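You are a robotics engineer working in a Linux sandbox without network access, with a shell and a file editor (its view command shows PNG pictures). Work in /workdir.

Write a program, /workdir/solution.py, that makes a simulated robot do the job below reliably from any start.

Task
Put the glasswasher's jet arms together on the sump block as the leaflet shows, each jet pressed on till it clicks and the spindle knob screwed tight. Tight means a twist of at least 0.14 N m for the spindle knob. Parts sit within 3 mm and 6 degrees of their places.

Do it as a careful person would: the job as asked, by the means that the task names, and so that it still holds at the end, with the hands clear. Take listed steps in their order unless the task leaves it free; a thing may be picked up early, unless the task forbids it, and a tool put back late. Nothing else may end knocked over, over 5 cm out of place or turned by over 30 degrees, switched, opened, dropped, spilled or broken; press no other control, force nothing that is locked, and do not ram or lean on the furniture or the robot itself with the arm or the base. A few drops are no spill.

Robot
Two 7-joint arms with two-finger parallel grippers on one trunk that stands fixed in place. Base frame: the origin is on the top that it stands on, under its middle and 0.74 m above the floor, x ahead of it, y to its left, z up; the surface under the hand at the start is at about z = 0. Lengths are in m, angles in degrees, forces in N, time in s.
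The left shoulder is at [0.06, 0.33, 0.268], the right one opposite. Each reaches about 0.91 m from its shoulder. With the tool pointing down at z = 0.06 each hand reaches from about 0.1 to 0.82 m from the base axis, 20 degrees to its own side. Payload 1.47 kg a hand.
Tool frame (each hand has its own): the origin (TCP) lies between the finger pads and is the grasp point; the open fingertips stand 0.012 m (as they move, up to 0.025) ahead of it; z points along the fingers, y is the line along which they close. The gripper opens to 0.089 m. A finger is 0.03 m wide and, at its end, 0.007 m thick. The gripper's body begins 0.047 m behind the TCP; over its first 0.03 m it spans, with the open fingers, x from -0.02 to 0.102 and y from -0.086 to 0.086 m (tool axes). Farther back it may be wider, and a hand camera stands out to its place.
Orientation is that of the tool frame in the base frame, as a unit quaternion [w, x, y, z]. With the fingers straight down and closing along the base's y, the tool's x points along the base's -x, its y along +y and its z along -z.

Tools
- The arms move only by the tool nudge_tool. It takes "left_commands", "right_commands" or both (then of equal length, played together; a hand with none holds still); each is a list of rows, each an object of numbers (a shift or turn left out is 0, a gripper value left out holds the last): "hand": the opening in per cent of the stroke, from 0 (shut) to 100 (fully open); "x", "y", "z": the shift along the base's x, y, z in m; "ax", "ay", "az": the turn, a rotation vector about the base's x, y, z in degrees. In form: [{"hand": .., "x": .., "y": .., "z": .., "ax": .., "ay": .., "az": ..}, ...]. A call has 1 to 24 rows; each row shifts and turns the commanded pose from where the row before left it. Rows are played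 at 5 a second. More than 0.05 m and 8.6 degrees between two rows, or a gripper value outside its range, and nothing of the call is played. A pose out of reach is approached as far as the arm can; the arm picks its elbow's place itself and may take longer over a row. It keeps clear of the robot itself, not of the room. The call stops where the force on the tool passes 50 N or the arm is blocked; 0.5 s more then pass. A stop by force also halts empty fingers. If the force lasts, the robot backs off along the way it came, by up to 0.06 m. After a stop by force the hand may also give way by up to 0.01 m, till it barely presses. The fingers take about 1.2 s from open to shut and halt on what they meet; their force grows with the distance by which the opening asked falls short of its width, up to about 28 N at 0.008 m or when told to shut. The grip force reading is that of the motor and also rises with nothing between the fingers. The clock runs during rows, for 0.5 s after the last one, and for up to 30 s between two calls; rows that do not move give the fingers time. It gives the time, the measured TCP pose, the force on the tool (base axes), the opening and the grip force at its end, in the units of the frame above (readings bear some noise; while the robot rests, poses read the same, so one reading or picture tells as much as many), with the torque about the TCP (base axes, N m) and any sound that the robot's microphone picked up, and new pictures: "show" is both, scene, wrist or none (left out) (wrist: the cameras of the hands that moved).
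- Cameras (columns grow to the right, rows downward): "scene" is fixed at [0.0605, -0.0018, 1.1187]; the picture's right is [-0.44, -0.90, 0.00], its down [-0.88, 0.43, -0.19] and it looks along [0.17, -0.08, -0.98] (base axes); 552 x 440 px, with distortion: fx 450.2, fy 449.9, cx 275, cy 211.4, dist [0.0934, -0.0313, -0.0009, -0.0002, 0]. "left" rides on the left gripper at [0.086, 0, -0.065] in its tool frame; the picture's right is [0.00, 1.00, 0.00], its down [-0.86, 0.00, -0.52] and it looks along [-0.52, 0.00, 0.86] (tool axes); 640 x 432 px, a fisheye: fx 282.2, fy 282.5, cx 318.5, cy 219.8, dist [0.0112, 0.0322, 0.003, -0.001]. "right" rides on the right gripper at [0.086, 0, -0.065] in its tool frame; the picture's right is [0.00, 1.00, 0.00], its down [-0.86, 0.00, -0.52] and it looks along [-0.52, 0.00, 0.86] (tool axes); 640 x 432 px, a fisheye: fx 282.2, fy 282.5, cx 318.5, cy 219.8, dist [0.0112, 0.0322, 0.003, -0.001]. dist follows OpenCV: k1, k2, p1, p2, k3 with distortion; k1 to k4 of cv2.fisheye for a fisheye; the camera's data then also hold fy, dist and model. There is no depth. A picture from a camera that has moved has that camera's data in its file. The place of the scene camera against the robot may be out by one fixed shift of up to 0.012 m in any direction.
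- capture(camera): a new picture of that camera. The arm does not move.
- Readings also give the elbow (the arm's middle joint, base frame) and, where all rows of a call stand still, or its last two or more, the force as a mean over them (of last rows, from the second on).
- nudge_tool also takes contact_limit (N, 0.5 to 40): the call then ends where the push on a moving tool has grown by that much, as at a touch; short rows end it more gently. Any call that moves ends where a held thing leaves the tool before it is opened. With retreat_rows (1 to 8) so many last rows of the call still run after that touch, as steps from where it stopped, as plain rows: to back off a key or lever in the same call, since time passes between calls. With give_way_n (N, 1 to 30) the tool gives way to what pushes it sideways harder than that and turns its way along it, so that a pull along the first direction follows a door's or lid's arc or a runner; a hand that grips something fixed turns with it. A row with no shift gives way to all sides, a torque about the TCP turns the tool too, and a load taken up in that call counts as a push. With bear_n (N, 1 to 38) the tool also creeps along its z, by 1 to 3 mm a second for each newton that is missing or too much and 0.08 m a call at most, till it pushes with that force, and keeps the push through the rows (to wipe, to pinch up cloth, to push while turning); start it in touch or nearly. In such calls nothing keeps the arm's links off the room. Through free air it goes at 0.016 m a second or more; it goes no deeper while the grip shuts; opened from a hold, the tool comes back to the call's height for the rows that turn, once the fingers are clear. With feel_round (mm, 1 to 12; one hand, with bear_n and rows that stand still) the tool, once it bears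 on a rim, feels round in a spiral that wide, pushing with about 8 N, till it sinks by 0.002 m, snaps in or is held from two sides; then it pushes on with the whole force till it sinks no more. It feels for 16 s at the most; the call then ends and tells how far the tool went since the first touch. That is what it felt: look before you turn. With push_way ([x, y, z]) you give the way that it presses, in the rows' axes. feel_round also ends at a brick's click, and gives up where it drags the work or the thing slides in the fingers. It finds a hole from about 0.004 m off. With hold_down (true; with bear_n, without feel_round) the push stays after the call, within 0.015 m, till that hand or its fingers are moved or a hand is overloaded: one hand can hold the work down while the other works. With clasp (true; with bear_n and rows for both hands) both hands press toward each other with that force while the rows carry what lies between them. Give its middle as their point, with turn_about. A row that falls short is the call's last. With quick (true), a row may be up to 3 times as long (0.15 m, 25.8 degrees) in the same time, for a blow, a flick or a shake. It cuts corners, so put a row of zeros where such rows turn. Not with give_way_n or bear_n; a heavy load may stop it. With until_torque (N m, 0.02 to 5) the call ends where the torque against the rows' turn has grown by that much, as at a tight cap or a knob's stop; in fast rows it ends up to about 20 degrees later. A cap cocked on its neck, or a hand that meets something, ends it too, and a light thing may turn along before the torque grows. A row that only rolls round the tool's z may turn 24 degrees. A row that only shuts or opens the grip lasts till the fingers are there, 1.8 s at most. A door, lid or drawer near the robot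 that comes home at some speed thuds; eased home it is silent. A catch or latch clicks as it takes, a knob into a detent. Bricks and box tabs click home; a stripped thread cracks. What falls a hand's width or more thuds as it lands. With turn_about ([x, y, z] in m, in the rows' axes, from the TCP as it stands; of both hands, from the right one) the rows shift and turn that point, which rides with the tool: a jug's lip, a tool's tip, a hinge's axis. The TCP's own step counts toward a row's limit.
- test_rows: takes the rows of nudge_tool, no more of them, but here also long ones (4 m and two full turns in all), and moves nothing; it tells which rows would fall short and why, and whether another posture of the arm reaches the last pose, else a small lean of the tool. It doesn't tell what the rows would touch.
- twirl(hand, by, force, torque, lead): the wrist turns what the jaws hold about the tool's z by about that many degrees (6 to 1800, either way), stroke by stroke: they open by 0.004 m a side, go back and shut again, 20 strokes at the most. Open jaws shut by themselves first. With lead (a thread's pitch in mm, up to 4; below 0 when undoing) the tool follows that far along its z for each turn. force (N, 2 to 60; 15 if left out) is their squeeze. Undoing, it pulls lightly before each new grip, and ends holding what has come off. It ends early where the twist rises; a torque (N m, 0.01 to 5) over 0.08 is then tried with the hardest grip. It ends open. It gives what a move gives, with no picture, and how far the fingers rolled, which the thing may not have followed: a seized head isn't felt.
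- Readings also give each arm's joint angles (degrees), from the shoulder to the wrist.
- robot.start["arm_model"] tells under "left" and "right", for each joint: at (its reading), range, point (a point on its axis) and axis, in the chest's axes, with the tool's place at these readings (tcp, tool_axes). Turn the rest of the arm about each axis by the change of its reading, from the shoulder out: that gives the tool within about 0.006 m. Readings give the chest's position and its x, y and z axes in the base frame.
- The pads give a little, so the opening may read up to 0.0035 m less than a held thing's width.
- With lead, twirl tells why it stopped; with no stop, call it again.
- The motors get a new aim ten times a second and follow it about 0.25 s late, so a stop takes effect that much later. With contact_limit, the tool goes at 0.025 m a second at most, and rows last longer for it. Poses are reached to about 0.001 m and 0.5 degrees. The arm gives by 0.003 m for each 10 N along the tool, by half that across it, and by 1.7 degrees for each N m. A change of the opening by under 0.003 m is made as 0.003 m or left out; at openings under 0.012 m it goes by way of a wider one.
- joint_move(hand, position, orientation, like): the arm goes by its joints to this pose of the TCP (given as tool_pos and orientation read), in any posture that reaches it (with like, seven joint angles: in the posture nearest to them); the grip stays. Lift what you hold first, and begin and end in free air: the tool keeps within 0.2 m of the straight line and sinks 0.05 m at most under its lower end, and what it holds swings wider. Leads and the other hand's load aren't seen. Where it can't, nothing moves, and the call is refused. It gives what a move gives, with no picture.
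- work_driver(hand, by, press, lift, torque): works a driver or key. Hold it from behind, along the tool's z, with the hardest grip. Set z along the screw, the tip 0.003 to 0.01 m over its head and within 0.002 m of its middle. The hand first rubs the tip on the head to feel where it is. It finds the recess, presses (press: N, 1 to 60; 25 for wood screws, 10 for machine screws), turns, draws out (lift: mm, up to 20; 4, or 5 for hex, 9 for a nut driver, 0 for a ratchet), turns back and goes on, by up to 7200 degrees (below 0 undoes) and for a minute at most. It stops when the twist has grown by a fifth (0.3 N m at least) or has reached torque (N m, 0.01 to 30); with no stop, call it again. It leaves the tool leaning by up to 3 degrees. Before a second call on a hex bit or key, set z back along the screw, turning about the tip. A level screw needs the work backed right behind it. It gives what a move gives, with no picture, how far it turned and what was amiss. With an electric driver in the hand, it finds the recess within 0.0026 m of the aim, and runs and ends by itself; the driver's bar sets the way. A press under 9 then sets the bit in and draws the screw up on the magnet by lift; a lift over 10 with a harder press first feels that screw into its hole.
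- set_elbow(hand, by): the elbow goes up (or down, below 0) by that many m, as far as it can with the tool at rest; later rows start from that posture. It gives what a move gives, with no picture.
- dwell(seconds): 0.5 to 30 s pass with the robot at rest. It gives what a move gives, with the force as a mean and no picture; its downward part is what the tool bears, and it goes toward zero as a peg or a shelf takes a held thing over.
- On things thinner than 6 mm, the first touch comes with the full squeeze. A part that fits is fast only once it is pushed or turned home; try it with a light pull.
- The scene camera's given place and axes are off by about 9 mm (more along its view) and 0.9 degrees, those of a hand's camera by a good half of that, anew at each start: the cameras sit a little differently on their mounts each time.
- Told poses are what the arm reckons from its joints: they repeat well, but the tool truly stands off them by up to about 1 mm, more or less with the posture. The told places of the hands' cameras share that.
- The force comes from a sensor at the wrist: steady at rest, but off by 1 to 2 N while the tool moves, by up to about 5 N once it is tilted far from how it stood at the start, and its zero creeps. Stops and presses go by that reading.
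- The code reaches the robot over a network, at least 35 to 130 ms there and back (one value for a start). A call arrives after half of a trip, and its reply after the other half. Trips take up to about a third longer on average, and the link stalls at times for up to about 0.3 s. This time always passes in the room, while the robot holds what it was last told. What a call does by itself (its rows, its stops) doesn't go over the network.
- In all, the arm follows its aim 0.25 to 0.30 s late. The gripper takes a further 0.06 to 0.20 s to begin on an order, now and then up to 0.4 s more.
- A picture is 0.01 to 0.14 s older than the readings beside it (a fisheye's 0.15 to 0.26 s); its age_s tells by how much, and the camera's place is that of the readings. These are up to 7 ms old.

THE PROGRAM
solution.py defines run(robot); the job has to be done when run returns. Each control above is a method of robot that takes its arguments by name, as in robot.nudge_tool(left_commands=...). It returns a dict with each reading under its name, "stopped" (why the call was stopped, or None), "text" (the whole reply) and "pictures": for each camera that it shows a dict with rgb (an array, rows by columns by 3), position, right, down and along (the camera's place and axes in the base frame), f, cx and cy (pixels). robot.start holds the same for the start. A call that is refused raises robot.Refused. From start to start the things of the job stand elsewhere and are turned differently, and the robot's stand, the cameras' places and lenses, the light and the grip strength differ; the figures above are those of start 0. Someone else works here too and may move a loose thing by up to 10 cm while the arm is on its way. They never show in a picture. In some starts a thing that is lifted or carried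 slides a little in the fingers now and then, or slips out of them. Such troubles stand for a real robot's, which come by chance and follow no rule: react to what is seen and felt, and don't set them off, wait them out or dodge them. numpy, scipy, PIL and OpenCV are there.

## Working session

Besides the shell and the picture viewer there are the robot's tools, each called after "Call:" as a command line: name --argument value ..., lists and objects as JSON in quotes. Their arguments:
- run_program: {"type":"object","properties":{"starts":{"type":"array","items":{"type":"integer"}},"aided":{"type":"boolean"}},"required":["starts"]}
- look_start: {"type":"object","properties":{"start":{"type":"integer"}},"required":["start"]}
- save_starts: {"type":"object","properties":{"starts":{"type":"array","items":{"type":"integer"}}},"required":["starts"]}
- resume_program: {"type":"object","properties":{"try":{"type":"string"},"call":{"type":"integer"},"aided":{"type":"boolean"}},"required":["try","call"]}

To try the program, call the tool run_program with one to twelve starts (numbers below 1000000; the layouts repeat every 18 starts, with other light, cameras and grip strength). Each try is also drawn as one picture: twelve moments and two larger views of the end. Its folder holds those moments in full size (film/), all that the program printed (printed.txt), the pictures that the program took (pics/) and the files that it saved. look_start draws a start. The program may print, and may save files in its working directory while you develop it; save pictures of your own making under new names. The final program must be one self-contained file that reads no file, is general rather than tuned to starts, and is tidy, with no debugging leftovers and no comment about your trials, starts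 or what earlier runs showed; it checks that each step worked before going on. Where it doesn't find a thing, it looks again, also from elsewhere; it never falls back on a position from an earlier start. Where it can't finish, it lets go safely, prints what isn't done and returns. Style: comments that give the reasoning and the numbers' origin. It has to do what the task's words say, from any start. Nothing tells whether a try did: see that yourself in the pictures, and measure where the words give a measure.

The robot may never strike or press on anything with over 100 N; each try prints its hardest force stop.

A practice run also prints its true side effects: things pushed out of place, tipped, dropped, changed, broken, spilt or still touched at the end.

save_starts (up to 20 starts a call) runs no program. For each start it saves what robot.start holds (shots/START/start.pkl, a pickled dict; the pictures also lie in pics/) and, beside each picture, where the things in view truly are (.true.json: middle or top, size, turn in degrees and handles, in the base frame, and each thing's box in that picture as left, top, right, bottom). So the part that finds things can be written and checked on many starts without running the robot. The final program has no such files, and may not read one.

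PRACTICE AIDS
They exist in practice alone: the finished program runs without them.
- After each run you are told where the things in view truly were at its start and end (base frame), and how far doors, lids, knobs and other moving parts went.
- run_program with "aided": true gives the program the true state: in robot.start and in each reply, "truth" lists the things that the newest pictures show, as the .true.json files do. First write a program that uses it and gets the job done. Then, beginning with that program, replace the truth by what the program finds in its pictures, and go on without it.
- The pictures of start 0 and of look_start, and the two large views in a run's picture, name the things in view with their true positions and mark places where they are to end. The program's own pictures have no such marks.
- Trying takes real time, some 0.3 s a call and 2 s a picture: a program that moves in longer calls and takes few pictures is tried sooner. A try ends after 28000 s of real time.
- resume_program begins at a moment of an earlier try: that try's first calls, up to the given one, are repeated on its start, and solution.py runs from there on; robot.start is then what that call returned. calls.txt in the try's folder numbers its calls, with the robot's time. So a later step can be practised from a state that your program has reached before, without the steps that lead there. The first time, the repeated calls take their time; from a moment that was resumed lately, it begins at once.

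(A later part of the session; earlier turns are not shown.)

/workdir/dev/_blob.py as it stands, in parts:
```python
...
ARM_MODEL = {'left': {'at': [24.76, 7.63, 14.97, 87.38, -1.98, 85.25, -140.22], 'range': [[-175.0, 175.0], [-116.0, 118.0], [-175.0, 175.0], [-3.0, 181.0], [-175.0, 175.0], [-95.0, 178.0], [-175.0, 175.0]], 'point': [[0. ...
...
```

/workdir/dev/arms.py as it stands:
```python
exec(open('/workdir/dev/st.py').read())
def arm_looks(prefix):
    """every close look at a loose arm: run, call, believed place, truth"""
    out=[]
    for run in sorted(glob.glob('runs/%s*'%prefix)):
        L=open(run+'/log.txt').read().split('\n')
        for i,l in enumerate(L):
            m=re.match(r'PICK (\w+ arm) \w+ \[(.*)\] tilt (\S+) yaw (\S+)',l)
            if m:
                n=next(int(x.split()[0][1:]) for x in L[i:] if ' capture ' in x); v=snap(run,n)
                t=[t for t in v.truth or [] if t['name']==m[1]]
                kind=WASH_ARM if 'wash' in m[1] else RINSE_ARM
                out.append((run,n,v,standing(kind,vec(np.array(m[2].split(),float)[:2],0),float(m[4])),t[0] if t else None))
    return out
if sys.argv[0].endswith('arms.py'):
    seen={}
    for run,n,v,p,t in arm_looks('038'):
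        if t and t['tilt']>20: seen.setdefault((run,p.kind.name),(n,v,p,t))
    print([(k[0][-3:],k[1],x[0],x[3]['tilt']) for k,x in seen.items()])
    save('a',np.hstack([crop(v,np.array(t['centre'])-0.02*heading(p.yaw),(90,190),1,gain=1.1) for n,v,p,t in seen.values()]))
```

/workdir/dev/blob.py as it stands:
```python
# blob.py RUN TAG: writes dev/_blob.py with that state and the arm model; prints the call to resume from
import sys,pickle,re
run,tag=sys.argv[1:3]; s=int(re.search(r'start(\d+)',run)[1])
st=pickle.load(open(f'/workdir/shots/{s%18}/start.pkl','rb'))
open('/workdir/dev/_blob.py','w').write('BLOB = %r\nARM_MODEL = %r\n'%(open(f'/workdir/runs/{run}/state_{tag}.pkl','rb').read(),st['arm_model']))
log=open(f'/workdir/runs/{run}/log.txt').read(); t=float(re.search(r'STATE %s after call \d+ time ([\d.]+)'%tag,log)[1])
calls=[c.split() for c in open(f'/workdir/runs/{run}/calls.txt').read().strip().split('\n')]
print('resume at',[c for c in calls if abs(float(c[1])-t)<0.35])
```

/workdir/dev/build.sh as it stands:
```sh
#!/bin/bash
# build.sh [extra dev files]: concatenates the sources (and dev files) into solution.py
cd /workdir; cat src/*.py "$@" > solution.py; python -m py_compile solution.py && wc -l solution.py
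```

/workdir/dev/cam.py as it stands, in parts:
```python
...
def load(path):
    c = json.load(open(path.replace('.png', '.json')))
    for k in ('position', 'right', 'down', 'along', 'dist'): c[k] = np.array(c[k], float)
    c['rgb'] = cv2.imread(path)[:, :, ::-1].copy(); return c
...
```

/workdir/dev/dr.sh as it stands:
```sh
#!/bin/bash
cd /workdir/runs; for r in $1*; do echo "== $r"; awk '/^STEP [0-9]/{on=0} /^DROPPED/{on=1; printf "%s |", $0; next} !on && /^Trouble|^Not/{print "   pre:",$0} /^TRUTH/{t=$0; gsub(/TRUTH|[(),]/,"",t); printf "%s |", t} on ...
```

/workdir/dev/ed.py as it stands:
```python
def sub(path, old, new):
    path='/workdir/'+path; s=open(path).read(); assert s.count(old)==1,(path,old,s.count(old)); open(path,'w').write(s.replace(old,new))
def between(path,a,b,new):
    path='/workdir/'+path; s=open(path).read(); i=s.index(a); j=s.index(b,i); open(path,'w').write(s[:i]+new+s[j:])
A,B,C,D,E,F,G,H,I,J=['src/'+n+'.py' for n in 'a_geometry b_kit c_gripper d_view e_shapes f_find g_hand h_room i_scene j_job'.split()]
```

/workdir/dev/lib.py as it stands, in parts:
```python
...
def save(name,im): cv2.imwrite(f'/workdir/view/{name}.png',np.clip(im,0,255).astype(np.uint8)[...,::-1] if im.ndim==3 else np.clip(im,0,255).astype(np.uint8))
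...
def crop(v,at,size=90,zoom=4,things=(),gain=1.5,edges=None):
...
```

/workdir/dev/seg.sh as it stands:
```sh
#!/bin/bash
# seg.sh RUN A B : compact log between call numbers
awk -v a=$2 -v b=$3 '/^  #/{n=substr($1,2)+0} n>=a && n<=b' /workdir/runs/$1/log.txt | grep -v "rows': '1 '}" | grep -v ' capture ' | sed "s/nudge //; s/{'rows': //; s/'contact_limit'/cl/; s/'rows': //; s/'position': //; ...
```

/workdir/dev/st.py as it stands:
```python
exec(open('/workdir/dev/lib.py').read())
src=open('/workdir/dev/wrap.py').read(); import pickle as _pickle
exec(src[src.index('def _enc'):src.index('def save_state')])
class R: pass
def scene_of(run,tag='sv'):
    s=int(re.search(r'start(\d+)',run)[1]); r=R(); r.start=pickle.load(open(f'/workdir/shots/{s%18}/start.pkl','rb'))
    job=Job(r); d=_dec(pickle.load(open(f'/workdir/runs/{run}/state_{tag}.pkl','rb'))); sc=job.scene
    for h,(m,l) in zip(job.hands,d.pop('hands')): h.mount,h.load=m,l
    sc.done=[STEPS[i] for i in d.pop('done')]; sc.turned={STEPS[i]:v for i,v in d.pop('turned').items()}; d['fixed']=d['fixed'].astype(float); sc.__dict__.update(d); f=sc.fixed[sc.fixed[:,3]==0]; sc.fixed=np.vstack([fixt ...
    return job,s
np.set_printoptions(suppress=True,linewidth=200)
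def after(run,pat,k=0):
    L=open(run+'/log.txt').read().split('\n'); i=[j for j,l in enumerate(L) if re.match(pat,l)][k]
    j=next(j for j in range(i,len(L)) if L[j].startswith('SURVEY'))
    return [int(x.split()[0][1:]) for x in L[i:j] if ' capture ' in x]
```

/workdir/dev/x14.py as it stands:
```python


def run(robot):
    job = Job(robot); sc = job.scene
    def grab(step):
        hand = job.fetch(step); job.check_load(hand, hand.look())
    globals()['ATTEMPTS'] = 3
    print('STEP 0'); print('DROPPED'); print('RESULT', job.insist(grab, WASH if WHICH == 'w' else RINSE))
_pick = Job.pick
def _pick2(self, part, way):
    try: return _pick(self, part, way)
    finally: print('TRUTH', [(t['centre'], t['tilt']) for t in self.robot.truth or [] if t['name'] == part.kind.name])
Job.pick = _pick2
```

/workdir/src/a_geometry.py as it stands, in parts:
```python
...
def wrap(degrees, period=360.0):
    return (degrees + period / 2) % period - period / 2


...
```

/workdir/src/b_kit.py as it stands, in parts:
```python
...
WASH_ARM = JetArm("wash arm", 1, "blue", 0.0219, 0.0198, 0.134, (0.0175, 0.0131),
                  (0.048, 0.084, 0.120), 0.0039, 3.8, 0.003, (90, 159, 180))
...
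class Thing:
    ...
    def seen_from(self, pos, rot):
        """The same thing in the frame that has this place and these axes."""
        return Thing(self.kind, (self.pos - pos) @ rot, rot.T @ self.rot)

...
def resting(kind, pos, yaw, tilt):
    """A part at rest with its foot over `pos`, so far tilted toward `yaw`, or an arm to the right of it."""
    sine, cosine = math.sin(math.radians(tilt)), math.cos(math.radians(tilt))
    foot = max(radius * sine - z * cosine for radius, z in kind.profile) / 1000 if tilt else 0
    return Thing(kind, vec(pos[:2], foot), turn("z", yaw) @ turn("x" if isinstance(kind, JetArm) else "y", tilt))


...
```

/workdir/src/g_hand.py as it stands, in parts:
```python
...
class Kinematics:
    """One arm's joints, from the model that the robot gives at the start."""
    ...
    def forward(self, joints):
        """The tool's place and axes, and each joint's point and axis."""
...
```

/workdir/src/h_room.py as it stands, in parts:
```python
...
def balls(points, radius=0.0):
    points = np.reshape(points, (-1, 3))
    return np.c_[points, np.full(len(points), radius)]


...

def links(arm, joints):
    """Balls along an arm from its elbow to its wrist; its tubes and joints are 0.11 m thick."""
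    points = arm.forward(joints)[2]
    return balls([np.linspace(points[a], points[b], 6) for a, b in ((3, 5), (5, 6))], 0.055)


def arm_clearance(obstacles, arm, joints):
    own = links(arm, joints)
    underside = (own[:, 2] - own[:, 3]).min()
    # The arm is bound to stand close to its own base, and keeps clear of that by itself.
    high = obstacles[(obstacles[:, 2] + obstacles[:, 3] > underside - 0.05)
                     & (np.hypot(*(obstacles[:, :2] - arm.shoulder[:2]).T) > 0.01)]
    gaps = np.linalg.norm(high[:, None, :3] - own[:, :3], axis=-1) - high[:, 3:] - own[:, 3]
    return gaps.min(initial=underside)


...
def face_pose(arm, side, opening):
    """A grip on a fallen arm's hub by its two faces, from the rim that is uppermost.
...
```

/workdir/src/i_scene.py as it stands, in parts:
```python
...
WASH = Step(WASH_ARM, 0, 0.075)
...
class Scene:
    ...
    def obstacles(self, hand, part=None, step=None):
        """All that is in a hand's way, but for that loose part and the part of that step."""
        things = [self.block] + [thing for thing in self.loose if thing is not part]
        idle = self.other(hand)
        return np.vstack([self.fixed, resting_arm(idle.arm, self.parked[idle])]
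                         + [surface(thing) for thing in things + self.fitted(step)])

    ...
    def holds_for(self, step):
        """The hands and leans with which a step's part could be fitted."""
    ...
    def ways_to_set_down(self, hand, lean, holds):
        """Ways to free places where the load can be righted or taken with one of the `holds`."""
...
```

```bash
cd /workdir && dev/dr.sh 043; W=130 dev/seg.sh 043_start132 0 200 | grep -v 'fit_loose_arm\|hand=100\|0.28\] ->' | head -60
```

```text
== 043_start132
DROPPED | P(l,t0,l-0) [[0.382 0.218 0.014] 160] | P(l,t161,l-0) [[0.382 0.218 0.014] 160] | S0 P(l,t159,l-0) [[0.538 0.215 0.014] 160] | {the wash arm has slid in the fingers.} S0 P(l,t0,l-0) [[0.544 0.287 0.014] 0] | => True
mount left [-1.206 2.154 -4.482 -0.124 0.517 -0.139]
mount right [ 4.593 0.096 -2.034 0.18 -0.094 -0.192]
STEP 0
DROPPED
 #1 joint r {[0.174 -0.575 0.33] -> [173.5 -574.7 329.9] F[-0.3 0.2 0.6] w88.5 g0 
 #2 joint l {[0.386 0.218 0.29] -> [385.6 216.7 290.3] F[0.3 -0.5 -0.2] w88.8 g0 
 #3 l 1 hand=63 -> [385.6 217.1 290.3] F[0.2 -0.4 -0.2] w55.7 g0 
PICK wash arm left [0.386 0.218 0. ] tilt 0 yaw 72 lean -0
 #5 l 5 z-196.2 -> [385.4 217.8 94.1] F[0.1 -0.4 -0.2] w55.7 g0 
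 #8 l 5 z+196.2 -> [385.7 218.0 289.7] F[0.4 -0.4 -0.2] w55.7 g0 
TRUTH [([0.382 0.218 0.014] 160)]
 #9 l 1 hand=67 -> [385.6 218.0 290.0] F[0.3 -0.4 -0.2] w59.6 g0 
PICK wash arm left [0.386 0.216 0.026] tilt 161 yaw 72 lean -0
 #11 l 5 x-3 y-1.1 z-194.7 -> [382.8 216.5 95.2] F[0.1 -0.6 -0.5] w59.6 g0 
 #15 l 1 x+0.5 y-0.1 z-31.4 -> [382.8 216.6 63.7] F[-0.1 -0.3 0.1] w59.6 g0 
 #16 l {cl: 5 1 z-38.6 -> [383.0 216.6 24.9] F[0.4 -0.5 -0.3] w59.6 g0 
 #17 l 1 hand=0 -> [383.1 216.5 25.1] F[0.3 -0.6 0.4] w47.6 g27 
 #18 l 7 z+264.7 -> [382.6 216.5 289.4] F[0.4 -0.5 -2.7] w47.6 g28 
TRUTH [([0.382 0.218 0.014] 160)]
SETDOWN wash arm 0
 #19 joint l {[0.551 0.191 0.29] -> [551.5 190.8 289.2] F[0.1 -0.3 -2.4] w47.6 g28 
 #21 l 6 x-11.5 y+20.1 z-237.8 -> [540.0 211.3 52.4] F[0.2 -0.4 -2.1] w47.6 g28 
 #22 l 1 x-1.2 y+2.1 z-7 -> [538.2 213.1 45.8] F[0.2 -0.5 -2.4] w47.6 g27 
 #23 l {cl: 3 10 z-20 -> [538.3 212.6 26.8] F[0.1 -0.4 -2.1] w47.6 g27 row 10: TOUCH 
 #24 l 1 hand=66 -> [538.5 212.5 26.8] F[0.0 -0.5 -0.2] w58.0 g0 
 #25 l 7 x+14 y-21.9 z+263.2 -> [552.6 191.2 290.4] F[0.2 -0.1 -0.2] w58.0 g0 
LEFT AT [0.54 0.21 0.026] 159
 #26 joint l {[0.461 0.345 0.29] -> [460.9 345.3 289.5] F[0.3 -1.2 0.5] w58.0 g0 
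 #27 l 1 hand=37 -> [460.9 345.1 289.9] F[0.2 -1.1 0.5] w33.3 g0 
PICK wash arm left [0.54 0.21 0.026] tilt 159 yaw -150 lean -0
 #29 l 6 x+46.5 y-79.9 z-184.9 -> [508.0 265.4 104.9] F[0.3 -1.2 0.7] w33.3 g0 
 #33 l 2 x+4.8 y-3.3 z-42 az-0.8 -> [513.5 262.5 63.1] F[0.3 -1.3 0.6] w33.3 g0 
 #34 l {cl: 5 1 x+13.7 y-24.4 z-28 -> [526.7 237.2 35.0] F[-0.1 -1.1 0.3] w32.8 g0 
 #35 l 1 hand=0 -> [526.8 236.7 36.5] F[-0.2 -1.6 4.0] w24.4 g28 
 #36 l 8 x-62.5 y+111.1 z+254.9 -> [463.4 348.8 290.0] F[0.1 -1.3 -1.7] w19.9 g28 
TRUTH [([0.538 0.215 0.014] 160)]
Trouble: the wash arm has slid in the fingers.
SETDOWN wash arm 0
 #37 joint l {[0.505 0.138 0.29] -> [505.1 138.7 290.2] F[0.3 0.1 -2.6] w19.9 g28 
 #39 l 7 x+28.5 y+106.3 z-220.2 -> [533.3 245.0 69.5] F[0.2 -0.1 -2.3] w19.9 g28 
 #40 l 1 x+3.2 y+12.1 z-7 -> [537.5 256.3 62.8] F[-0.1 0.0 -2.6] w19.9 g28 
 #41 l {cl: 3 11 z-20 -> [537.2 257.0 46.9] F[0.2 0.0 -2.5] w19.9 g28 row 11: TOUCH 
 #42 l 1 hand=35 -> [537.3 256.9 46.9] F[0.2 -0.4 -0.7] w30.8 g0 
 #43 l 7 x-31.6 y-117.4 z+243.1 -> [505.8 139.7 288.5] F[0.2 0.1 -0.3] w30.8 g0 
LEFT AT [0.541 0.271 0.022] 90
 #64 joint l {[0.314 0.422 0.33] -> [313.5 422.2 329.9] F[0.4 -0.5 -0.2] w88.8 g0 
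FIT fit_block block d[0. 0. 0.] r[ 0. 0. -0.1] at [ 325.7 -217.1 0. ] yaw -90.0 worth 0.74 
SURVEY block [ 326 -217] -90; leaflet [ 504 -132] 0; wash arm [543 287] 162; rinse arm [ 331 -539] 135; spindle knob [ 524 -438]; 
 #81 joint r {[0.174 -0.575 0.33] -> [173.3 -574.4 329.7] F[-0.7 0.6 0.3] w88.5 g0 
 #82 joint l {[0.543 0.287 0.29] -> [543.5 286.2 289.1] F[0.2 -0.5 -0.3] w88.8 g0 
 #83 l 1 hand=63 -> [543.5 286.9 290.1] F[0.6 -0.6 -0.2] w55.7 g0 
PICK wash arm left [0.543 0.287 0. ] tilt 0 yaw -198 lean -0
 #85 l 5 z-196.2 -> [543.2 286.9 94.2] F[0.1 -0.5 -0.4] w55.7 g0 
 #89 l 1 x+0.7 y+0.3 z-39.1 az+0.3 -> [543.9 287.3 55.6] F[0.3 -0.5 0.1] w55.7 g0 
 #90 l {cl: 5 1 z-27.9 -> [543.5 287.2 26.4] F[0.2 -0.7 0.1] w55.7 g0 
 #91 l 1 hand=0 -> [543.5 287.2 26.7] F[0.9 -0.6 -0.1] w44.0 g27 
 #92 l 7 z+263.2 -> [544.0 287.4 289.6] F[0.4 -0.6 -2.6] w44.0 g28 
TRUTH [([0.544 0.287 0.014] 0)]
FIT check_load wash arm d[-0. -0.1 0. ] r[-0. -0.2 -0.3] at [544.5 287.4 263.3] yaw 161.9 worth 0.67 
FIT rival wash arm d[ 1.4 -0.3 -1.3] r[-0. -0.9 -0.1] at [543.2 288. 262. ] yaw 162.0 worth 0.68 
```

```bash
cd /workdir && cat > dev/case.sh <<'E'
#!/bin/bash
cd /workdir; python dev/blob.py $1 $2 | tail -1; echo "WHICH='${2:4:1}'" >> dev/_blob.py; dev/build.sh dev/_blob.py dev/x14.py dev/wrap.py dev/wrap2.py
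E
chmod +x dev/case.sh; sed -i "s/globals()\['ATTEMPTS'\] = 3/globals()['ATTEMPTS'] = 4/" dev/x14.py; dev/case.sh 038_start133 dropr2
```

```text
resume at [['203', '279.4', 's', 'nudge_tool'], ['204', '279.4', 's', 'capture']]
2367 solution.py
```

Call:
resume_program --try "038_start133" --call 204 --aided true

```text
start 133: the program ran to its end; ended at 491 s after 137 calls; force stops 0; side effects: sa rinse is still touched; picture: runs/044_start133/film.png
truly, at the start (base frame, m): filter middle [0.352, -0.478, 0.025], turned -101.0 degrees; overflow pipe middle [0.18, -0.236, 0.026], turned -118.0 degrees; slip ring middle [0.495, 0.308, 0.005], turned 54.0 degrees; slip ring middle [0.122, -0.137, 0.005], turned -172.0 degrees; wash arm middle [0.409, 0.28, 0.014], turned -82.0 degrees; spacer middle [0.379, -0.353, 0.011], turned 44.0 degrees; rinse arm middle [0.314, 0.28, 0.011], turned -83.0 degrees; blue jet middle [0.11, 0.125, 0.009], turned 131.0 degrees; blue jet middle [0.172, 0.121, 0.009], turned 129.0 degrees; blue jet middle [0.214, -0.023, 0.009], turned 75.0 degrees; blue jet middle [0.089, -0.046, 0.009], turned -125.0 degrees; blue jet middle [0.265, -0.014, 0.009], turned 66.0 degrees; blue jet middle [0.38, 0.072, 0.009], turned 155.0 degrees; red jet middle [0.188, -0.088, 0.009], turned 41.0 degrees; red jet middle [0.422, -0.209, 0.009], turned -31.0 degrees; spindle knob middle [0.444, -0.281, 0.008], turned 3.0 degrees
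truly, at the end (base frame, m): filter middle [0.352, -0.478, 0.025], turned -101.0 degrees; overflow pipe middle [0.18, -0.236, 0.026], turned -118.0 degrees; slip ring middle [0.495, 0.308, 0.005], turned 54.0 degrees; slip ring middle [0.122, -0.137, 0.005], turned -172.0 degrees; wash arm middle [0.409, 0.28, 0.014], turned -82.0 degrees; spacer middle [0.379, -0.353, 0.011], turned 44.0 degrees; rinse arm middle [0.382, 0.519, 0.27], turned 43.0 degrees; blue jet middle [0.11, 0.125, 0.009], turned 131.0 degrees; blue jet middle [0.172, 0.121, 0.009], turned 129.0 degrees; blue jet middle [0.214, -0.023, 0.009], turned 75.0 degrees; blue jet middle [0.089, -0.046, 0.009], turned -125.0 degrees; blue jet middle [0.265, -0.014, 0.009], turned 66.0 degrees; blue jet middle [0.38, 0.072, 0.009], turned 155.0 degrees; red jet middle [0.188, -0.088, 0.009], turned 41.0 degrees; red jet middle [0.422, -0.209, 0.009], turned -31.0 degrees; spindle knob middle [0.444, -0.281, 0.008], turned 3.0 degrees
```

```bash
cd /workdir && dev/case.sh 038_start135 dropr1
```

```text
resume at [['147', '201.8', 's', 'nudge_tool'], ['148', '201.8', 's', 'capture']]
2367 solution.py
```

Call:
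resume_program --try "038_start135" --call 148 --aided true

```text
start 135: the program ran to its end; ended at 490 s after 185 calls; force stops 0; side effects: none; picture: runs/045_start135/film.png
truly, at the start (base frame, m): filter middle [0.115, -0.121, 0.025], turned -20.0 degrees; overflow pipe middle [0.45, -0.294, 0.026], turned -34.0 degrees; slip ring middle [0.236, 0.33, 0.005], turned 90.0 degrees; slip ring middle [0.579, 0.12, 0.005], turned 122.0 degrees; wash arm middle [0.405, 0.267, 0.014], turned -90.0 degrees; spacer middle [0.349, -0.463, 0.011], turned 75.0 degrees; rinse arm middle [0.328, 0.246, 0.011], turned -79.0 degrees; blue jet middle [0.46, -0.129, 0.009], turned 2.0 degrees; blue jet middle [0.471, -0.18, 0.009], turned 110.0 degrees; blue jet middle [0.229, 0.091, 0.009], turned -160.0 degrees; blue jet middle [0.461, 0.326, 0.009], turned 19.0 degrees; blue jet middle [0.296, 0.01, 0.009], turned 63.0 degrees; blue jet middle [0.202, -0.145, 0.009], turned -146.0 degrees; red jet middle [0.187, -0.425, 0.009], turned 179.0 degrees; red jet middle [0.279, -0.333, 0.009], turned 157.0 degrees; spindle knob middle [0.285, -0.409, 0.008], turned -100.0 degrees
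truly, at the end (base frame, m): filter middle [0.115, -0.121, 0.025], turned -20.0 degrees; overflow pipe middle [0.45, -0.294, 0.026], turned -34.0 degrees; slip ring middle [0.236, 0.33, 0.005], turned 90.0 degrees; slip ring middle [0.579, 0.12, 0.005], turned 122.0 degrees; wash arm middle [0.405, 0.267, 0.014], turned -90.0 degrees; spacer middle [0.349, -0.463, 0.011], turned 75.0 degrees; rinse arm middle [0.322, 0.066, 0.016], turned -66.0 degrees; blue jet middle [0.46, -0.129, 0.009], turned 2.0 degrees; blue jet middle [0.471, -0.18, 0.009], turned 110.0 degrees; blue jet middle [0.229, 0.091, 0.009], turned -160.0 degrees; blue jet middle [0.461, 0.326, 0.009], turned 19.0 degrees; blue jet middle [0.296, 0.01, 0.009], turned 63.0 degrees; blue jet middle [0.202, -0.145, 0.009], turned -146.0 degrees; red jet middle [0.187, -0.425, 0.009], turned 179.0 degrees; red jet middle [0.279, -0.333, 0.009], turned 157.0 degrees; spindle knob middle [0.285, -0.409, 0.008], turned -100.0 degrees
```

```bash
cd /workdir && dev/case.sh 038_start133 dropw0
```

```text
resume at [['367', '511.2', 's', 'nudge_tool'], ['368', '511.3', 's', 'capture']]
2367 solution.py
```

Call:
resume_program --try "038_start133" --call 368 --aided true

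```text
start 133: the program ran to its end; ended at 573 s after 40 calls; force stops 1, the hardest at 50 N; side effects: sa wash is still touched; sa wash was dropped, not set down; sa rinse was dropped, not set down; picture: runs/046_start133/film.png
truly, at the start (base frame, m): filter middle [0.352, -0.478, 0.025], turned -101.0 degrees; overflow pipe middle [0.18, -0.236, 0.026], turned -118.0 degrees; slip ring middle [0.495, 0.308, 0.005], turned 54.0 degrees; slip ring middle [0.122, -0.137, 0.005], turned -172.0 degrees; wash arm middle [0.409, 0.28, 0.014], turned -82.0 degrees; spacer middle [0.379, -0.353, 0.011], turned 44.0 degrees; rinse arm middle [0.314, 0.28, 0.011], turned -83.0 degrees; blue jet middle [0.11, 0.125, 0.009], turned 131.0 degrees; blue jet middle [0.172, 0.121, 0.009], turned 129.0 degrees; blue jet middle [0.214, -0.023, 0.009], turned 75.0 degrees; blue jet middle [0.089, -0.046, 0.009], turned -125.0 degrees; blue jet middle [0.265, -0.014, 0.009], turned 66.0 degrees; blue jet middle [0.38, 0.072, 0.009], turned 155.0 degrees; red jet middle [0.188, -0.088, 0.009], turned 41.0 degrees; red jet middle [0.422, -0.209, 0.009], turned -31.0 degrees; spindle knob middle [0.444, -0.281, 0.008], turned 3.0 degrees
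truly, at the end (base frame, m): filter middle [0.352, -0.478, 0.025], turned -101.0 degrees; overflow pipe middle [0.18, -0.236, 0.026], turned -118.0 degrees; slip ring middle [0.495, 0.308, 0.005], turned 54.0 degrees; slip ring middle [0.122, -0.137, 0.005], turned -172.0 degrees; wash arm middle [0.39, 0.3, 0.277], turned -30.0 degrees; spacer middle [0.379, -0.353, 0.011], turned 44.0 degrees; rinse arm middle [0.3, 0.103, 0.016], turned -104.0 degrees; blue jet middle [0.11, 0.125, 0.009], turned 131.0 degrees; blue jet middle [0.172, 0.121, 0.009], turned 129.0 degrees; blue jet middle [0.214, -0.023, 0.009], turned 75.0 degrees; blue jet middle [0.089, -0.046, 0.009], turned -125.0 degrees; blue jet middle [0.265, -0.015, 0.009], turned 65.0 degrees; blue jet middle [0.38, 0.072, 0.009], turned 155.0 degrees; red jet middle [0.188, -0.088, 0.009], turned 41.0 degrees; red jet middle [0.422, -0.209, 0.009], turned -31.0 degrees; spindle knob middle [0.444, -0.281, 0.008], turned 3.0 degrees
```

```bash
cd /workdir && dev/dr.sh 044; dev/dr.sh 045; dev/dr.sh 046
```

```text
== 044_start133
DROPPED | P(r,t0,l-0) [[0.299 0.103 0.015] 139] | P(l,t143,l-0) [[0.299 0.103 0.015] 139] | S0 P(l,t142,l0) [[0.534 0.414 0.01] 154] | S0 P(l,t90,l-0) [[0.378 0.521 0.011] 0] | P(l,t179,l-0) [[0.378 0.521 0.011] 0] | P(l,t9,l-0) [[0.378 0.521 0.011] 0] | P(l,t178,l-0) [[0.378 0.521 0.011] 0] | P(l,t0,l-0) [[0.378 0.521 0.011] 0] | {the rinse arm is no longer between the} P(l,t0,l-0) [[0.382 0.519 0.011] 0] | => True
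== 045_start135
DROPPED | P(r,t0,l-0) [[0.322 0.066 0.016] 90] | P(l,t90,l-0) [[0.322 0.066 0.016] 90] | {the rinse arm is not where it was.} P(r,t0,l-0) [[0.322 0.066 0.016] 90] | P(l,t90,l-0) [[0.322 0.066 0.016] 90] | {the rinse arm is not where it was.} P(r,t0,l-0) [[0.322 0.066 0.016] 90] | P(l,t90,l-0) [[0.322 0.066 0.016] 90] | {the rinse arm is not where it was.} P(r,t0,l-0) [[0.322 0.066 0.016] 90] | P(l,t90,l-0) [[0.322 0.066 0.016] 90] | {the rinse arm is not where it was.} => False
== 046_start133
DROPPED | P(l,t0,l-0) [[0.414 0.273 0.022] 90] | P(l,t90,l0) [[0.414 0.273 0.022] 90] | S0 P(l,t0,l-0) [[0.389 0.3 0.014] 0] | => True
```

```bash
cd /workdir && W=150 dev/seg.sh 046_start133 0 200 | grep -v 'fit_loose_arm\|hand=100\|0.28\] ->' | sed -n 8,32p; grep -A7 '^PICK' runs/044_start133/log.txt | grep '^PICK\|fit_loose\|capture' | cut -c1-140 | tail -22; grep '^PICK\|fit_loose\|capture' runs/045_start135/log.txt | cut -c1-140 | head -20
```

```text
PICK wash arm left [0.417 0.274 0. ] tilt 0 yaw -266 lean -0
 #5 l 5 z-196.2 -> [417.2 273.5 94.4] F[-0.2 -0.6 0.3] w56.1 g0 
 #8 l 5 z+196.2 -> [416.4 273.3 290.6] F[-0.7 -0.2 -0.1] w56.1 g0 
TRUTH [([0.414 0.273 0.022] 90)]
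 #9 l 1 hand=37 -> [416.5 273.3 289.8] F[-0.4 -0.3 -0.2] w32.8 g0 
PICK wash arm left [0.428 0.274 0.022] tilt 90 yaw -266 lean 0
 #11 l 5 x+3.9 y-1.4 z-173.3 az+0.6 -> [420.5 272.3 116.4] F[-0.5 -0.3 -0.5] w32.8 g0 
 #15 l 1 x-0.1 y-0.2 z-21.2 -> [420.8 271.7 95.6] F[-0.4 -0.5 0.1] w32.8 g0 
 #16 l {cl: 5 2 z-48.8 -> [420.0 272.1 46.6] F[-0.4 -0.4 -0.1] w32.8 g0 
 #17 l 1 hand=0 -> [419.7 272.2 46.4] F[-0.9 -0.3 -0.1] w19.9 g28 
 #18 l 7 x-0.1 z+243.3 -> [419.6 271.6 290.3] F[-0.4 -0.5 -2.4] w19.9 g28 
TRUTH [([0.414 0.273 0.022] 90)]
SETDOWN wash arm 0
 #19 joint l {[0.568 0.368 0.22] -> [561.0 353.2 246.3] F[0.4 -1.3 -2.7] w19.9 g28 stopped: the force on the tool passed its limit at 50 N (the readin
 #20 joint l {[0.568 0.428 0.22] -> [561.6 354.1 246.3] F[0.1 -1.4 -2.6] w19.9 g28 stopped: the arm was blocked (hand on something outside) {the left 
 #21 joint l {[0.46 0.418 0.29] -> [459.5 418.4 290.1] F[0.5 -0.8 -1.7] w19.9 g28 {the left wrist leant on something up to 15 N: hardest press of base
 #23 l 7 x-56.6 y-98.1 z-226.6 -> [402.9 320.5 63.2] F[0.2 -0.7 -1.4] w19.9 g28 {hardest press of base trunk or arm so far: 78 N stops so far: 2 the h
 #24 l 1 x-6.2 y-10.8 z-7 -> [396.9 309.5 57.0] F[0.2 -0.8 -1.5] w19.9 g28 {hardest press of base trunk or arm so far: 78 N stops so far: 2 the hardes
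 #25 l {cl: 3 11 z-20 -> [396.8 309.6 38.6] F[-0.1 -0.7 0.7] w19.9 g28 row 11: TOUCH {hardest press of base trunk or arm so far: 78 N stops so far: 2 
 #26 l 1 hand=35 -> [396.8 309.7 38.4] F[0.5 -0.5 0.0] w30.9 g0 {hardest press of base trunk or arm so far: 78 N stops so far: 2 the hardest at 50 N
 #27 l 8 x+63.1 y+108.7 z+251.4 -> [459.4 418.3 289.7] F[0.1 -0.8 0.1] w30.9 g0 {hardest press of base trunk or arm so far: 78 N stops so far: 2 the h
LEFT AT [0.39 0.3 0. ] 0
 #28 joint l {[0.39 0.3 0.29] -> [389.8 299.8 289.6] F[-0.4 -0.4 -0.3] w30.9 g0 {hardest press of base trunk or arm so far: 78 N stops so far: 2 the h
 #29 l 1 hand=63 -> [389.9 299.8 289.6] F[-0.4 -0.3 -0.2] w55.6 g0 {hardest press of base trunk or arm so far: 78 N stops so far: 2 the hardest at 50 
PICK wash arm left [0.39 0.3 0. ] tilt 0 yaw -211 lean -0
FIT fit_loose_arm rinse arm d[0.  0.3 0. ] r[-0.  -0.2 -0.3] at [376.2 527.6  15.9] yaw 45.2 worth 0.30 
PICK rinse arm left [0.383 0.523 0.007] tilt 9 yaw -134 lean -0
  #66 capture left
FIT fit_loose_arm rinse arm d[-0.3  1.3  0. ] r[ 0.   0.  -0.6] at [382.5 524.1   0. ] yaw -135.1 worth 0.55 
FIT fit_loose_arm rinse arm d[ 3.8 -0.8 -6.1] r[ 4.6  3.  -0.2] at [379.5 520.7   1.9] yaw -134.5 worth 0.66 
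FIT fit_loose_arm rinse arm d[-1.9  0.6  0. ] r[0. 0. 0.] at [388.6 519.5  15.9] yaw -134.5 worth 0.32 
FIT fit_loose_arm rinse arm d[ 0.1 -3.3  0. ] r[-0.   1.  -3.2] at [374.7 530.5  15.9] yaw 46.6 worth 0.45 
PICK rinse arm left [0.381 0.523 0.02 ] tilt 178 yaw -134 lean -0
  #73 capture left
FIT fit_loose_arm rinse arm d[-2.2 -3.   0. ] r[ 0.   0.  -0.2] at [378.3 520.4   0. ] yaw -134.6 worth 0.65 
PICK rinse arm left [0.378 0.52  0.   ] tilt 0 yaw -135 lean -0
  #79 capture left
FIT fit_loose_arm rinse arm d[-0.3 -0.4  0. ] r[ 0.   0.  -0.1] at [378. 520.   0.] yaw -134.7 worth 0.64 
FIT fit_loose_arm rinse arm d[-0.3  0.1 -3.5] r[1.1 2.2 0. ] at [378.6 520.6   4.5] yaw -134.5 worth 0.66 
FIT fit_loose_arm rinse arm d[-0.2 -0.3  0. ] r[-0.  -0.5 -0.3] at [383.2 515.9  15.9] yaw -135.1 worth 0.35 
FIT fit_loose_arm rinse arm d[-0.9 -0.5  0. ] r[ 0.  -0.3 -2. ] at [373.7 526.3  15.9] yaw 45.1 worth 0.30 
PICK rinse arm left [0.382 0.519 0.   ] tilt 0 yaw -137 lean -0
  #130 capture left
FIT fit_loose_arm rinse arm d[0.1 0.1 0. ] r[ 0.   0.  -0.2] at [382.2 518.7   0. ] yaw 42.6 worth 0.61 
FIT fit_loose_arm rinse arm d[ 0.7  0.3 -4.3] r[ 0.2 -3.4 -0.1] at [382.4 519.4   3.7] yaw 42.8 worth 0.69 
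FIT fit_loose_arm rinse arm d[ 0.  -0.4  0. ] r[ 0. -0. -1.] at [377.7 523.4  15.9] yaw 42.9 worth 0.33 
FIT fit_loose_arm rinse arm d[-0.7 -2.3  0. ] r[-0.  -1.1 -4.7] at [387.9 511.4  15.9] yaw -138.2 worth 0.41 
PICK rinse arm right [0.328 0.068 0.   ] tilt 0 yaw -66 lean -0
  #7 capture right
FIT fit_loose_arm rinse arm d[-0.1 -0.2  0. ] r[0.  0.  0.1] at [328.2  67.5   0. ] yaw 114.6 worth 0.28 
FIT fit_loose_arm rinse arm d[-0.5  0.2 -1.1] r[0.5 1.1 0.1] at [328.2  67.2   6.9] yaw 114.6 worth 0.25 
FIT fit_loose_arm rinse arm d[5.6 3.3 0. ] r[-0.  -0.3 -3. ] at [316.7  68.6  15.9] yaw 114.2 worth 0.62 
FIT fit_loose_arm rinse arm d[2.1 3.3 0. ] r[ 0.  -0.1 -1.7] at [330.7  71.1  15.9] yaw -65.7 worth 0.68 
FIT fit_loose_arm rinse arm d[-1.2 -0.5  0. ] r[-9.6 -0.1 -0.4] at [325.4  65.   20.7] yaw 114.7 worth 0.38 
FIT fit_loose_arm rinse arm d[-9.2  5.6  0. ] r[-1.9  4.1  2.2] at [330.9  58.8  20.7] yaw -64.6 worth 0.31 
FIT fit_loose_arm rinse arm d[0.6 0.  0. ] r[-0.  -0.3 -0.1] at [328.   68.2  19.9] yaw 114.6 worth 0.26 
PICK rinse arm left [0.331 0.071 0.016] tilt 90 yaw -246 lean -0
  #17 capture left
FIT fit_loose_arm rinse arm d[-0.4 -0.2  0. ] r[0.  0.  0.5] at [330.3  71.    0. ] yaw -65.2 worth 0.18 
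FIT fit_loose_arm rinse arm d[-0.3 -0.8 -0.3] r[ 2.5 -0.1 -0.3] at [329.8  71.1   7.7] yaw -65.9 worth 0.21 
FIT fit_loose_arm rinse arm d[-0.1  0.8  0. ] r[ 0.  -0.2 -0.6] at [331.4  71.6  15.9] yaw -65.9 worth 0.56 
FIT fit_loose_arm rinse arm d[15.   0.6  0. ] r[-0.  -0.1 -2.7] at [324.8  52.1  15.9] yaw 114.2 worth 0.47 
FIT fit_loose_arm rinse arm d[ 0.2 -1.2  0. ] r[ 1.   0.6 -0.2] at [327.3  69.4  20.7] yaw -65.1 worth 0.24 
FIT fit_loose_arm rinse arm d[-0.2  0.3  0. ] r[10.5  0.1 -0.5] at [320.7  66.9  20.7] yaw 114.8 worth 0.19 
FIT fit_loose_arm rinse arm d[0.4 0.8 0. ] r[-0.  -1.5  1.2] at [325.3  68.2  19.9] yaw -66.9 worth 0.26 
  #22 capture left
  #26 capture left
```

```bash
cd /workdir && grep -n '#19\|#20 \|#21 ' runs/046_start133/log.txt | cut -c1-900; ls runs/046_start133/film; cat > dev/t_tmp.py <<'E'
exec(open('/workdir/dev/st.py').read())
job,s=scene_of('038_start133','dropw0'); sc=job.scene
f=sc.fixed[sc.fixed[:,3]==0]; print(f[:,0].max(),f[:,1].min(),f[:,1].max(), sc.leaflet.pos, sc.leaflet.yaw)
E
python dev/t_tmp.py
```

```text
39:  #19 joint l {'position': [0.568, 0.368, 0.22]} -> [561.0, 353.2, 246.3] F[0.4, -1.3, -2.7] T[0.16, 0.04, -0.11] w19.9 g28 t546 stopped: the force on the tool passed its limit at 50 N (the readings are from after the stop) {'the left wrist leant on something, up to 83 N': '', 'hardest press of base, trunk or arm so far': '78 N', 'stops so far': '1, the hardest at 50 N'}
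40:  #20 joint l {'position': [0.568, 0.428, 0.22]} -> [561.6, 354.1, 246.3] F[0.1, -1.4, -2.6] T[0.17, 0.02, -0.13] w19.9 g28 t547 stopped: the arm was blocked (hand on something outside) {'the left wrist leant on something, up to 51 N': '', 'hardest press of base, trunk or arm so far': '78 N', 'stops so far': '2, the hardest at 50 N'}
41:  #21 joint l {'position': [0.46, 0.418, 0.29]} -> [459.5, 418.4, 290.1] F[0.5, -0.8, -1.7] T[0.14, 0.03, -0.11] w19.9 g28 t551  {'the left wrist leant on something, up to 15 N': '', 'hardest press of base, trunk or arm so far': '78 N', 'stops so far': '2, the hardest at 50 N'}
00_279s.png
01_295s.png
02_314s.png
03_361s.png
04_382s.png
05_403s.png
06_426s.png
07_450s.png
08_477s.png
09_530s.png
10_558s.png
11_573s.png
0.746999979019165 -0.7440000176429749 0.6420000195503235 [ 0.489 -0.051  0.   ] 0.0
```

View /workdir/runs/046_start133/film.png

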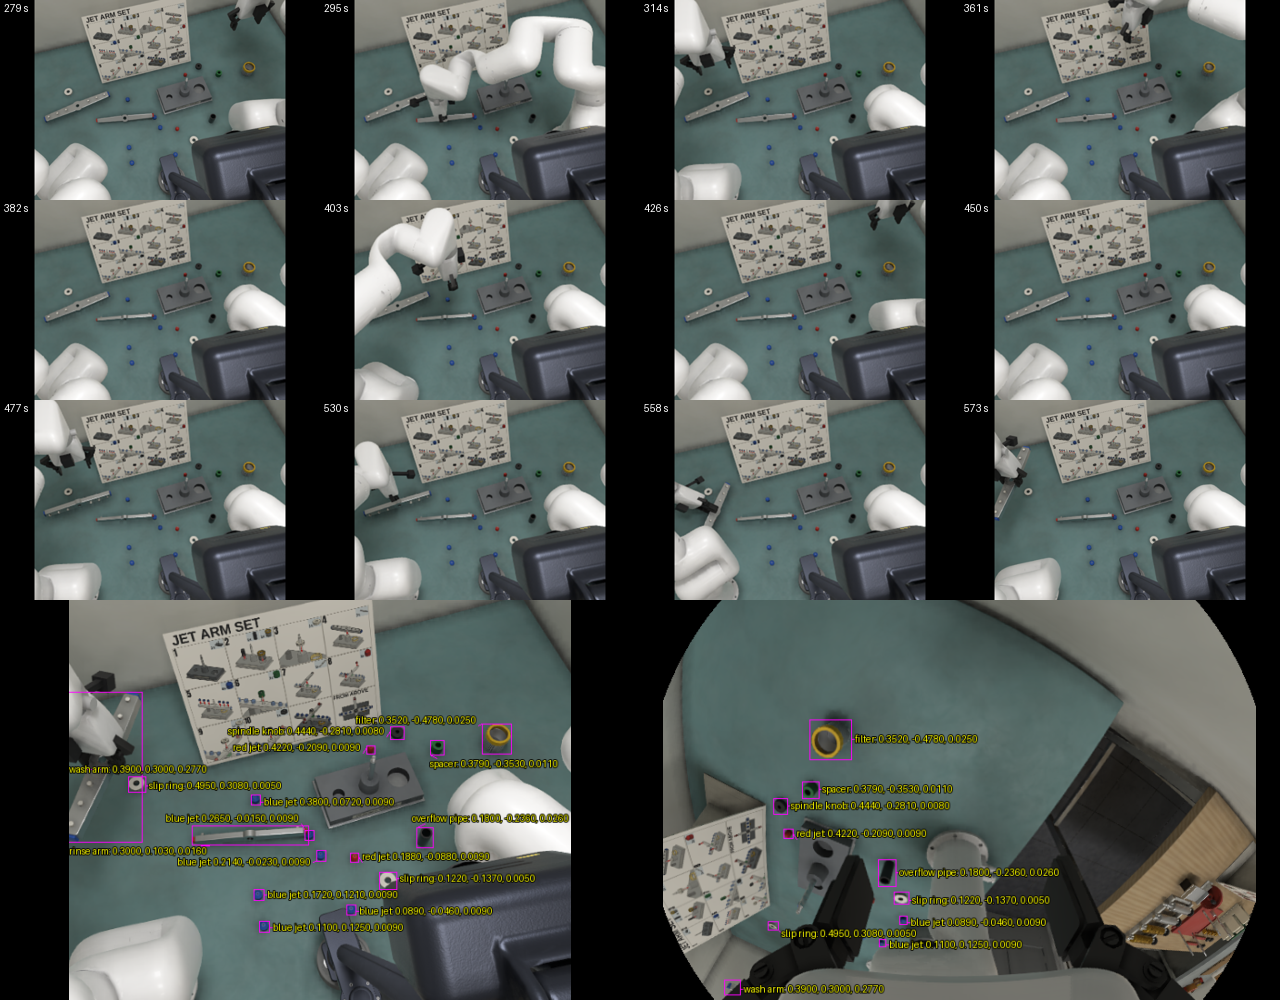

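```bash
cd /workdir && cat > dev/t_tmp.py <<'E'
exec(open('/workdir/dev/st.py').read())
job,s=scene_of('038_start133','dropw0'); sc=job.scene
exec(open('/workdir/dev/_blob.py').read())
r=R(); r.start=dict(job.robot.start); r.start['arm_model']=ARM_MODEL
hand=job.hands[0]; hand.arm=Kinematics(r.start,'left')
sc.loose=[p for p in sc.loose if p.kind is not WASH_ARM]
arm=resting(WASH_ARM,(0.425,0.272),94.6,90)
for side in (0,180):
  hand.load=arm.seen_from(*face_pose(arm,side,.0328)); hand.width=.0199
  for k,way in zip(range(3),sc.ways_to_set_down(hand,0,sc.holds_for(WASH))):
    tcp,tool,pts,ax=hand.arm.forward(way.posture)
    print(side,way.pos.round(3),tcp.round(3),'z',tool[:,2].round(2),'wrist',pts[5].round(3),pts[6].round(3),'ax',ax[5].round(2),arm_clearance(sc.obstacles(hand),hand.arm,way.posture).round(3))
E
python dev/t_tmp.py; python -c "
from PIL import Image
a=Image.open('runs/046_start133/film/09_530s.png'); b=Image.open('runs/046_start133/film/05_403s.png'); print(a.size)
W=Image.new('RGB',(1280,640)); W.paste(a.crop((0,0,300,300)).resize((640,640),Image.LANCZOS),(0,0)); W.paste(b.crop((0,0,300,300)).resize((640,640),Image.LANCZOS),(640,0)); W.save('view/a.png')"
```

```text
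0 [0.543 0.437 0.037] [0.576 0.315 0.29 ] z [-0.19  0.72 -0.67] wrist [0.557 0.151 0.489] [0.605 0.207 0.39 ] ax [0.43 0.67 0.6 ] 0.087
0 [0.543 0.407 0.037] [0.576 0.285 0.29 ] z [-0.19  0.72 -0.67] wrist [0.558 0.122 0.49 ] [0.605 0.177 0.39 ] ax [0.45 0.67 0.59] 0.087
0 [0.513 0.407 0.037] [0.546 0.285 0.29 ] z [-0.19  0.72 -0.67] wrist [0.529 0.124 0.492] [0.575 0.177 0.39 ] ax [0.49 0.66 0.57] 0.117
180 [0.547 0.438 0.037] [0.61  0.329 0.29 ] z [-0.37  0.64 -0.67] wrist [0.634 0.166 0.489] [0.666 0.232 0.39 ] ax [0.25 0.76 0.59] 0.027
180 [0.547 0.408 0.037] [0.61  0.299 0.29 ] z [-0.37  0.64 -0.67] wrist [0.634 0.135 0.489] [0.666 0.202 0.39 ] ax [0.25 0.76 0.6 ] 0.027
180 [0.52  0.41  0.037] [0.595 0.335 0.25 ] z [-0.53  0.53 -0.67] wrist [0.662 0.196 0.457] [0.674 0.256 0.35 ] ax [0.2  0.84 0.5 ] 0.019
(640, 400)
```

View /workdir/view/a.png

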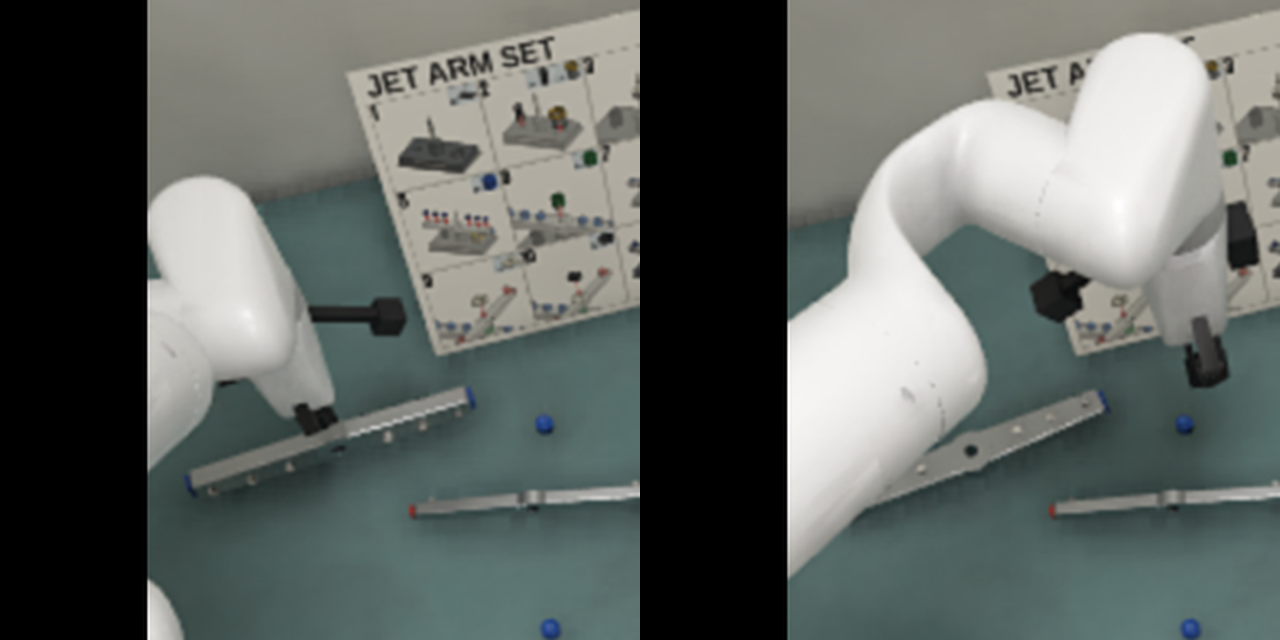

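```bash
cd /workdir && python - <<'E'
exec(open('/workdir/dev/ed.py').read())
between(H,'def links(arm, joints):','def arm_clearance(','''def links(arm, joints):
    """Balls along an arm from its elbow to its gripper; its tubes and joints are 0.11 m thick."""
    tcp, tool, points, _ = arm.forward(joints)
    # The motor that rolls the gripper stands out behind the wrist, to 0.32 m from the TCP.
    bends = points[3], points[5], tcp - 0.265 * tool[:, 2], points[6]
    return balls(np.vstack([np.linspace(a, b, 2 + int(np.linalg.norm(a - b) / 0.06))
                            for a, b in zip(bends, bends[1:])]), 0.055)


''')
sub(H,'''    gaps = np.linalg.norm(high[:, None, :3] - own[:, :3], axis=-1) - high[:, 3:] - own[:, 3]
''','''    # Bare points count as 2 cm thick: those of a wall are far apart, and known to 1 cm only.
    gaps = np.linalg.norm(high[:, None, :3] - own[:, :3], axis=-1) - np.maximum(high[:, 3:], 0.02) - own[:, 3]
''')
E
python dev/t_tmp.py; (python dev/t_dry.py runs/013* runs/014* > /tmp/dry.txt 2>&1 &) ; cat dev/t_arm.py | head -30; python -c "
from PIL import Image
import glob
fs=sorted(glob.glob('runs/044_start133/snap_*'));print([f[-12:] for f in fs]); print([f[-12:] for f in sorted(glob.glob('runs/045_start135/snap_*'))][:3])"
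```

```text
0 [0.543 0.437 0.037] [0.576 0.315 0.29 ] z [-0.19  0.72 -0.67] wrist [0.557 0.151 0.489] [0.605 0.207 0.39 ] ax [0.43 0.67 0.6 ] 0.045
0 [0.54  0.407 0.037] [0.54 0.28 0.29] z [ 0.    0.74 -0.67] wrist [0.477 0.125 0.487] [0.54  0.169 0.39 ] ax [0.56 0.56 0.62] 0.132
0 [0.513 0.407 0.037] [0.546 0.285 0.29 ] z [-0.19  0.72 -0.67] wrist [0.529 0.124 0.492] [0.575 0.177 0.39 ] ax [0.49 0.66 0.57] 0.075
180 [0.487 0.408 0.037] [0.55  0.299 0.29 ] z [-0.37  0.64 -0.67] wrist [0.578 0.145 0.496] [0.606 0.202 0.39 ] ax [0.39 0.76 0.51] 0.024
180 [0.487 0.438 0.037] [0.55  0.329 0.29 ] z [-0.37  0.64 -0.67] wrist [0.577 0.174 0.495] [0.606 0.232 0.39 ] ax [0.37 0.76 0.53] 0.024
180 [0.457 0.408 0.037] [0.52  0.299 0.29 ] z [-0.37  0.64 -0.67] wrist [0.549 0.148 0.498] [0.576 0.202 0.39 ] ax [0.43 0.76 0.49] 0.054
exec(open('/workdir/dev/arms.py').read())
seen=set()
for i,(run,n,v,p,t) in enumerate(arm_looks(sys.argv[1])):
    if not t: continue
    key=(run,p.kind.name,t['tilt'])
    if key in seen and (t['tilt']<2 or (key,1) in seen): continue
    seen.add((key,1) if key in seen else key)
    t0=time.time(); s,w=fit_loose_arm(v,p)
    print(run[-3:],n,p.kind.name[0],'T',t['tilt'],'->',round(s.tilt),'dy%.0f'%wrap(s.yaw-t['yaw']),((s.middle-t['centre'])*1e3).round(),' '.join('%.2f'%f[1] for f in FITS),'%.0fs'%(time.time()-t0),flush=True)
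['07_right.pkl', '017_left.pkl', '035_left.pkl', '053_left.pkl', '060_left.pkl', '066_left.pkl', '073_left.pkl', '079_left.pkl', '089_left.pkl', '093_left.pkl', '097_left.pkl', '101_left.pkl', '105_left.pkl', '11_right.pkl', '15_right.pkl', '19_right.pkl', '23_right.pkl', '130_left.pkl', '137_left.pkl']
['07_right.pkl', '017_left.pkl', '022_left.pkl']
```

```bash
cd /workdir && cat dev/arms.py; cat > dev/t_tmp.py <<'E'
exec(open('/workdir/dev/lib.py').read())
from PIL import Image
fs=['044_start133/snap_053_left','044_start133/snap_060_left','044_start133/snap_079_left','045_start135/snap_017_left']
W=Image.new('RGB',(1280,864))
for i,f in enumerate(fs):
    r=pickle.load(open(f'/workdir/runs/{f}.pkl','rb')); im=r['pictures']['left']['rgb']
    W.paste(Image.fromarray(np.asarray(im,np.uint8)),((i%2)*640,(i//2)*432))
W.save('/workdir/view/a.png')
E
python dev/t_tmp.py
```

```text
exec(open('/workdir/dev/st.py').read())
def arm_looks(prefix):
    """every close look at a loose arm: run, call, believed place, truth"""
    out=[]
    for run in sorted(glob.glob('runs/%s*'%prefix)):
        L=open(run+'/log.txt').read().split('\n')
        for i,l in enumerate(L):
            m=re.match(r'PICK (\w+ arm) \w+ \[(.*)\] tilt (\S+) yaw (\S+)',l)
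            if m:
                n=next(int(x.split()[0][1:]) for x in L[i:] if ' capture ' in x); v=snap(run,n)
                t=[t for t in v.truth or [] if t['name']==m[1]]
                kind=WASH_ARM if 'wash' in m[1] else RINSE_ARM
                out.append((run,n,v,standing(kind,vec(np.array(m[2].split(),float)[:2],0),float(m[4])),t[0] if t else None))
    return out
if sys.argv[0].endswith('arms.py'):
    seen={}
    for run,n,v,p,t in arm_looks('038'):
        if t and t['tilt']>20: seen.setdefault((run,p.kind.name),(n,v,p,t))
    print([(k[0][-3:],k[1],x[0],x[3]['tilt']) for k,x in seen.items()])
    save('a',np.hstack([crop(v,np.array(t['centre'])-0.02*heading(p.yaw),(90,190),1,gain=1.1) for n,v,p,t in seen.values()]))
```

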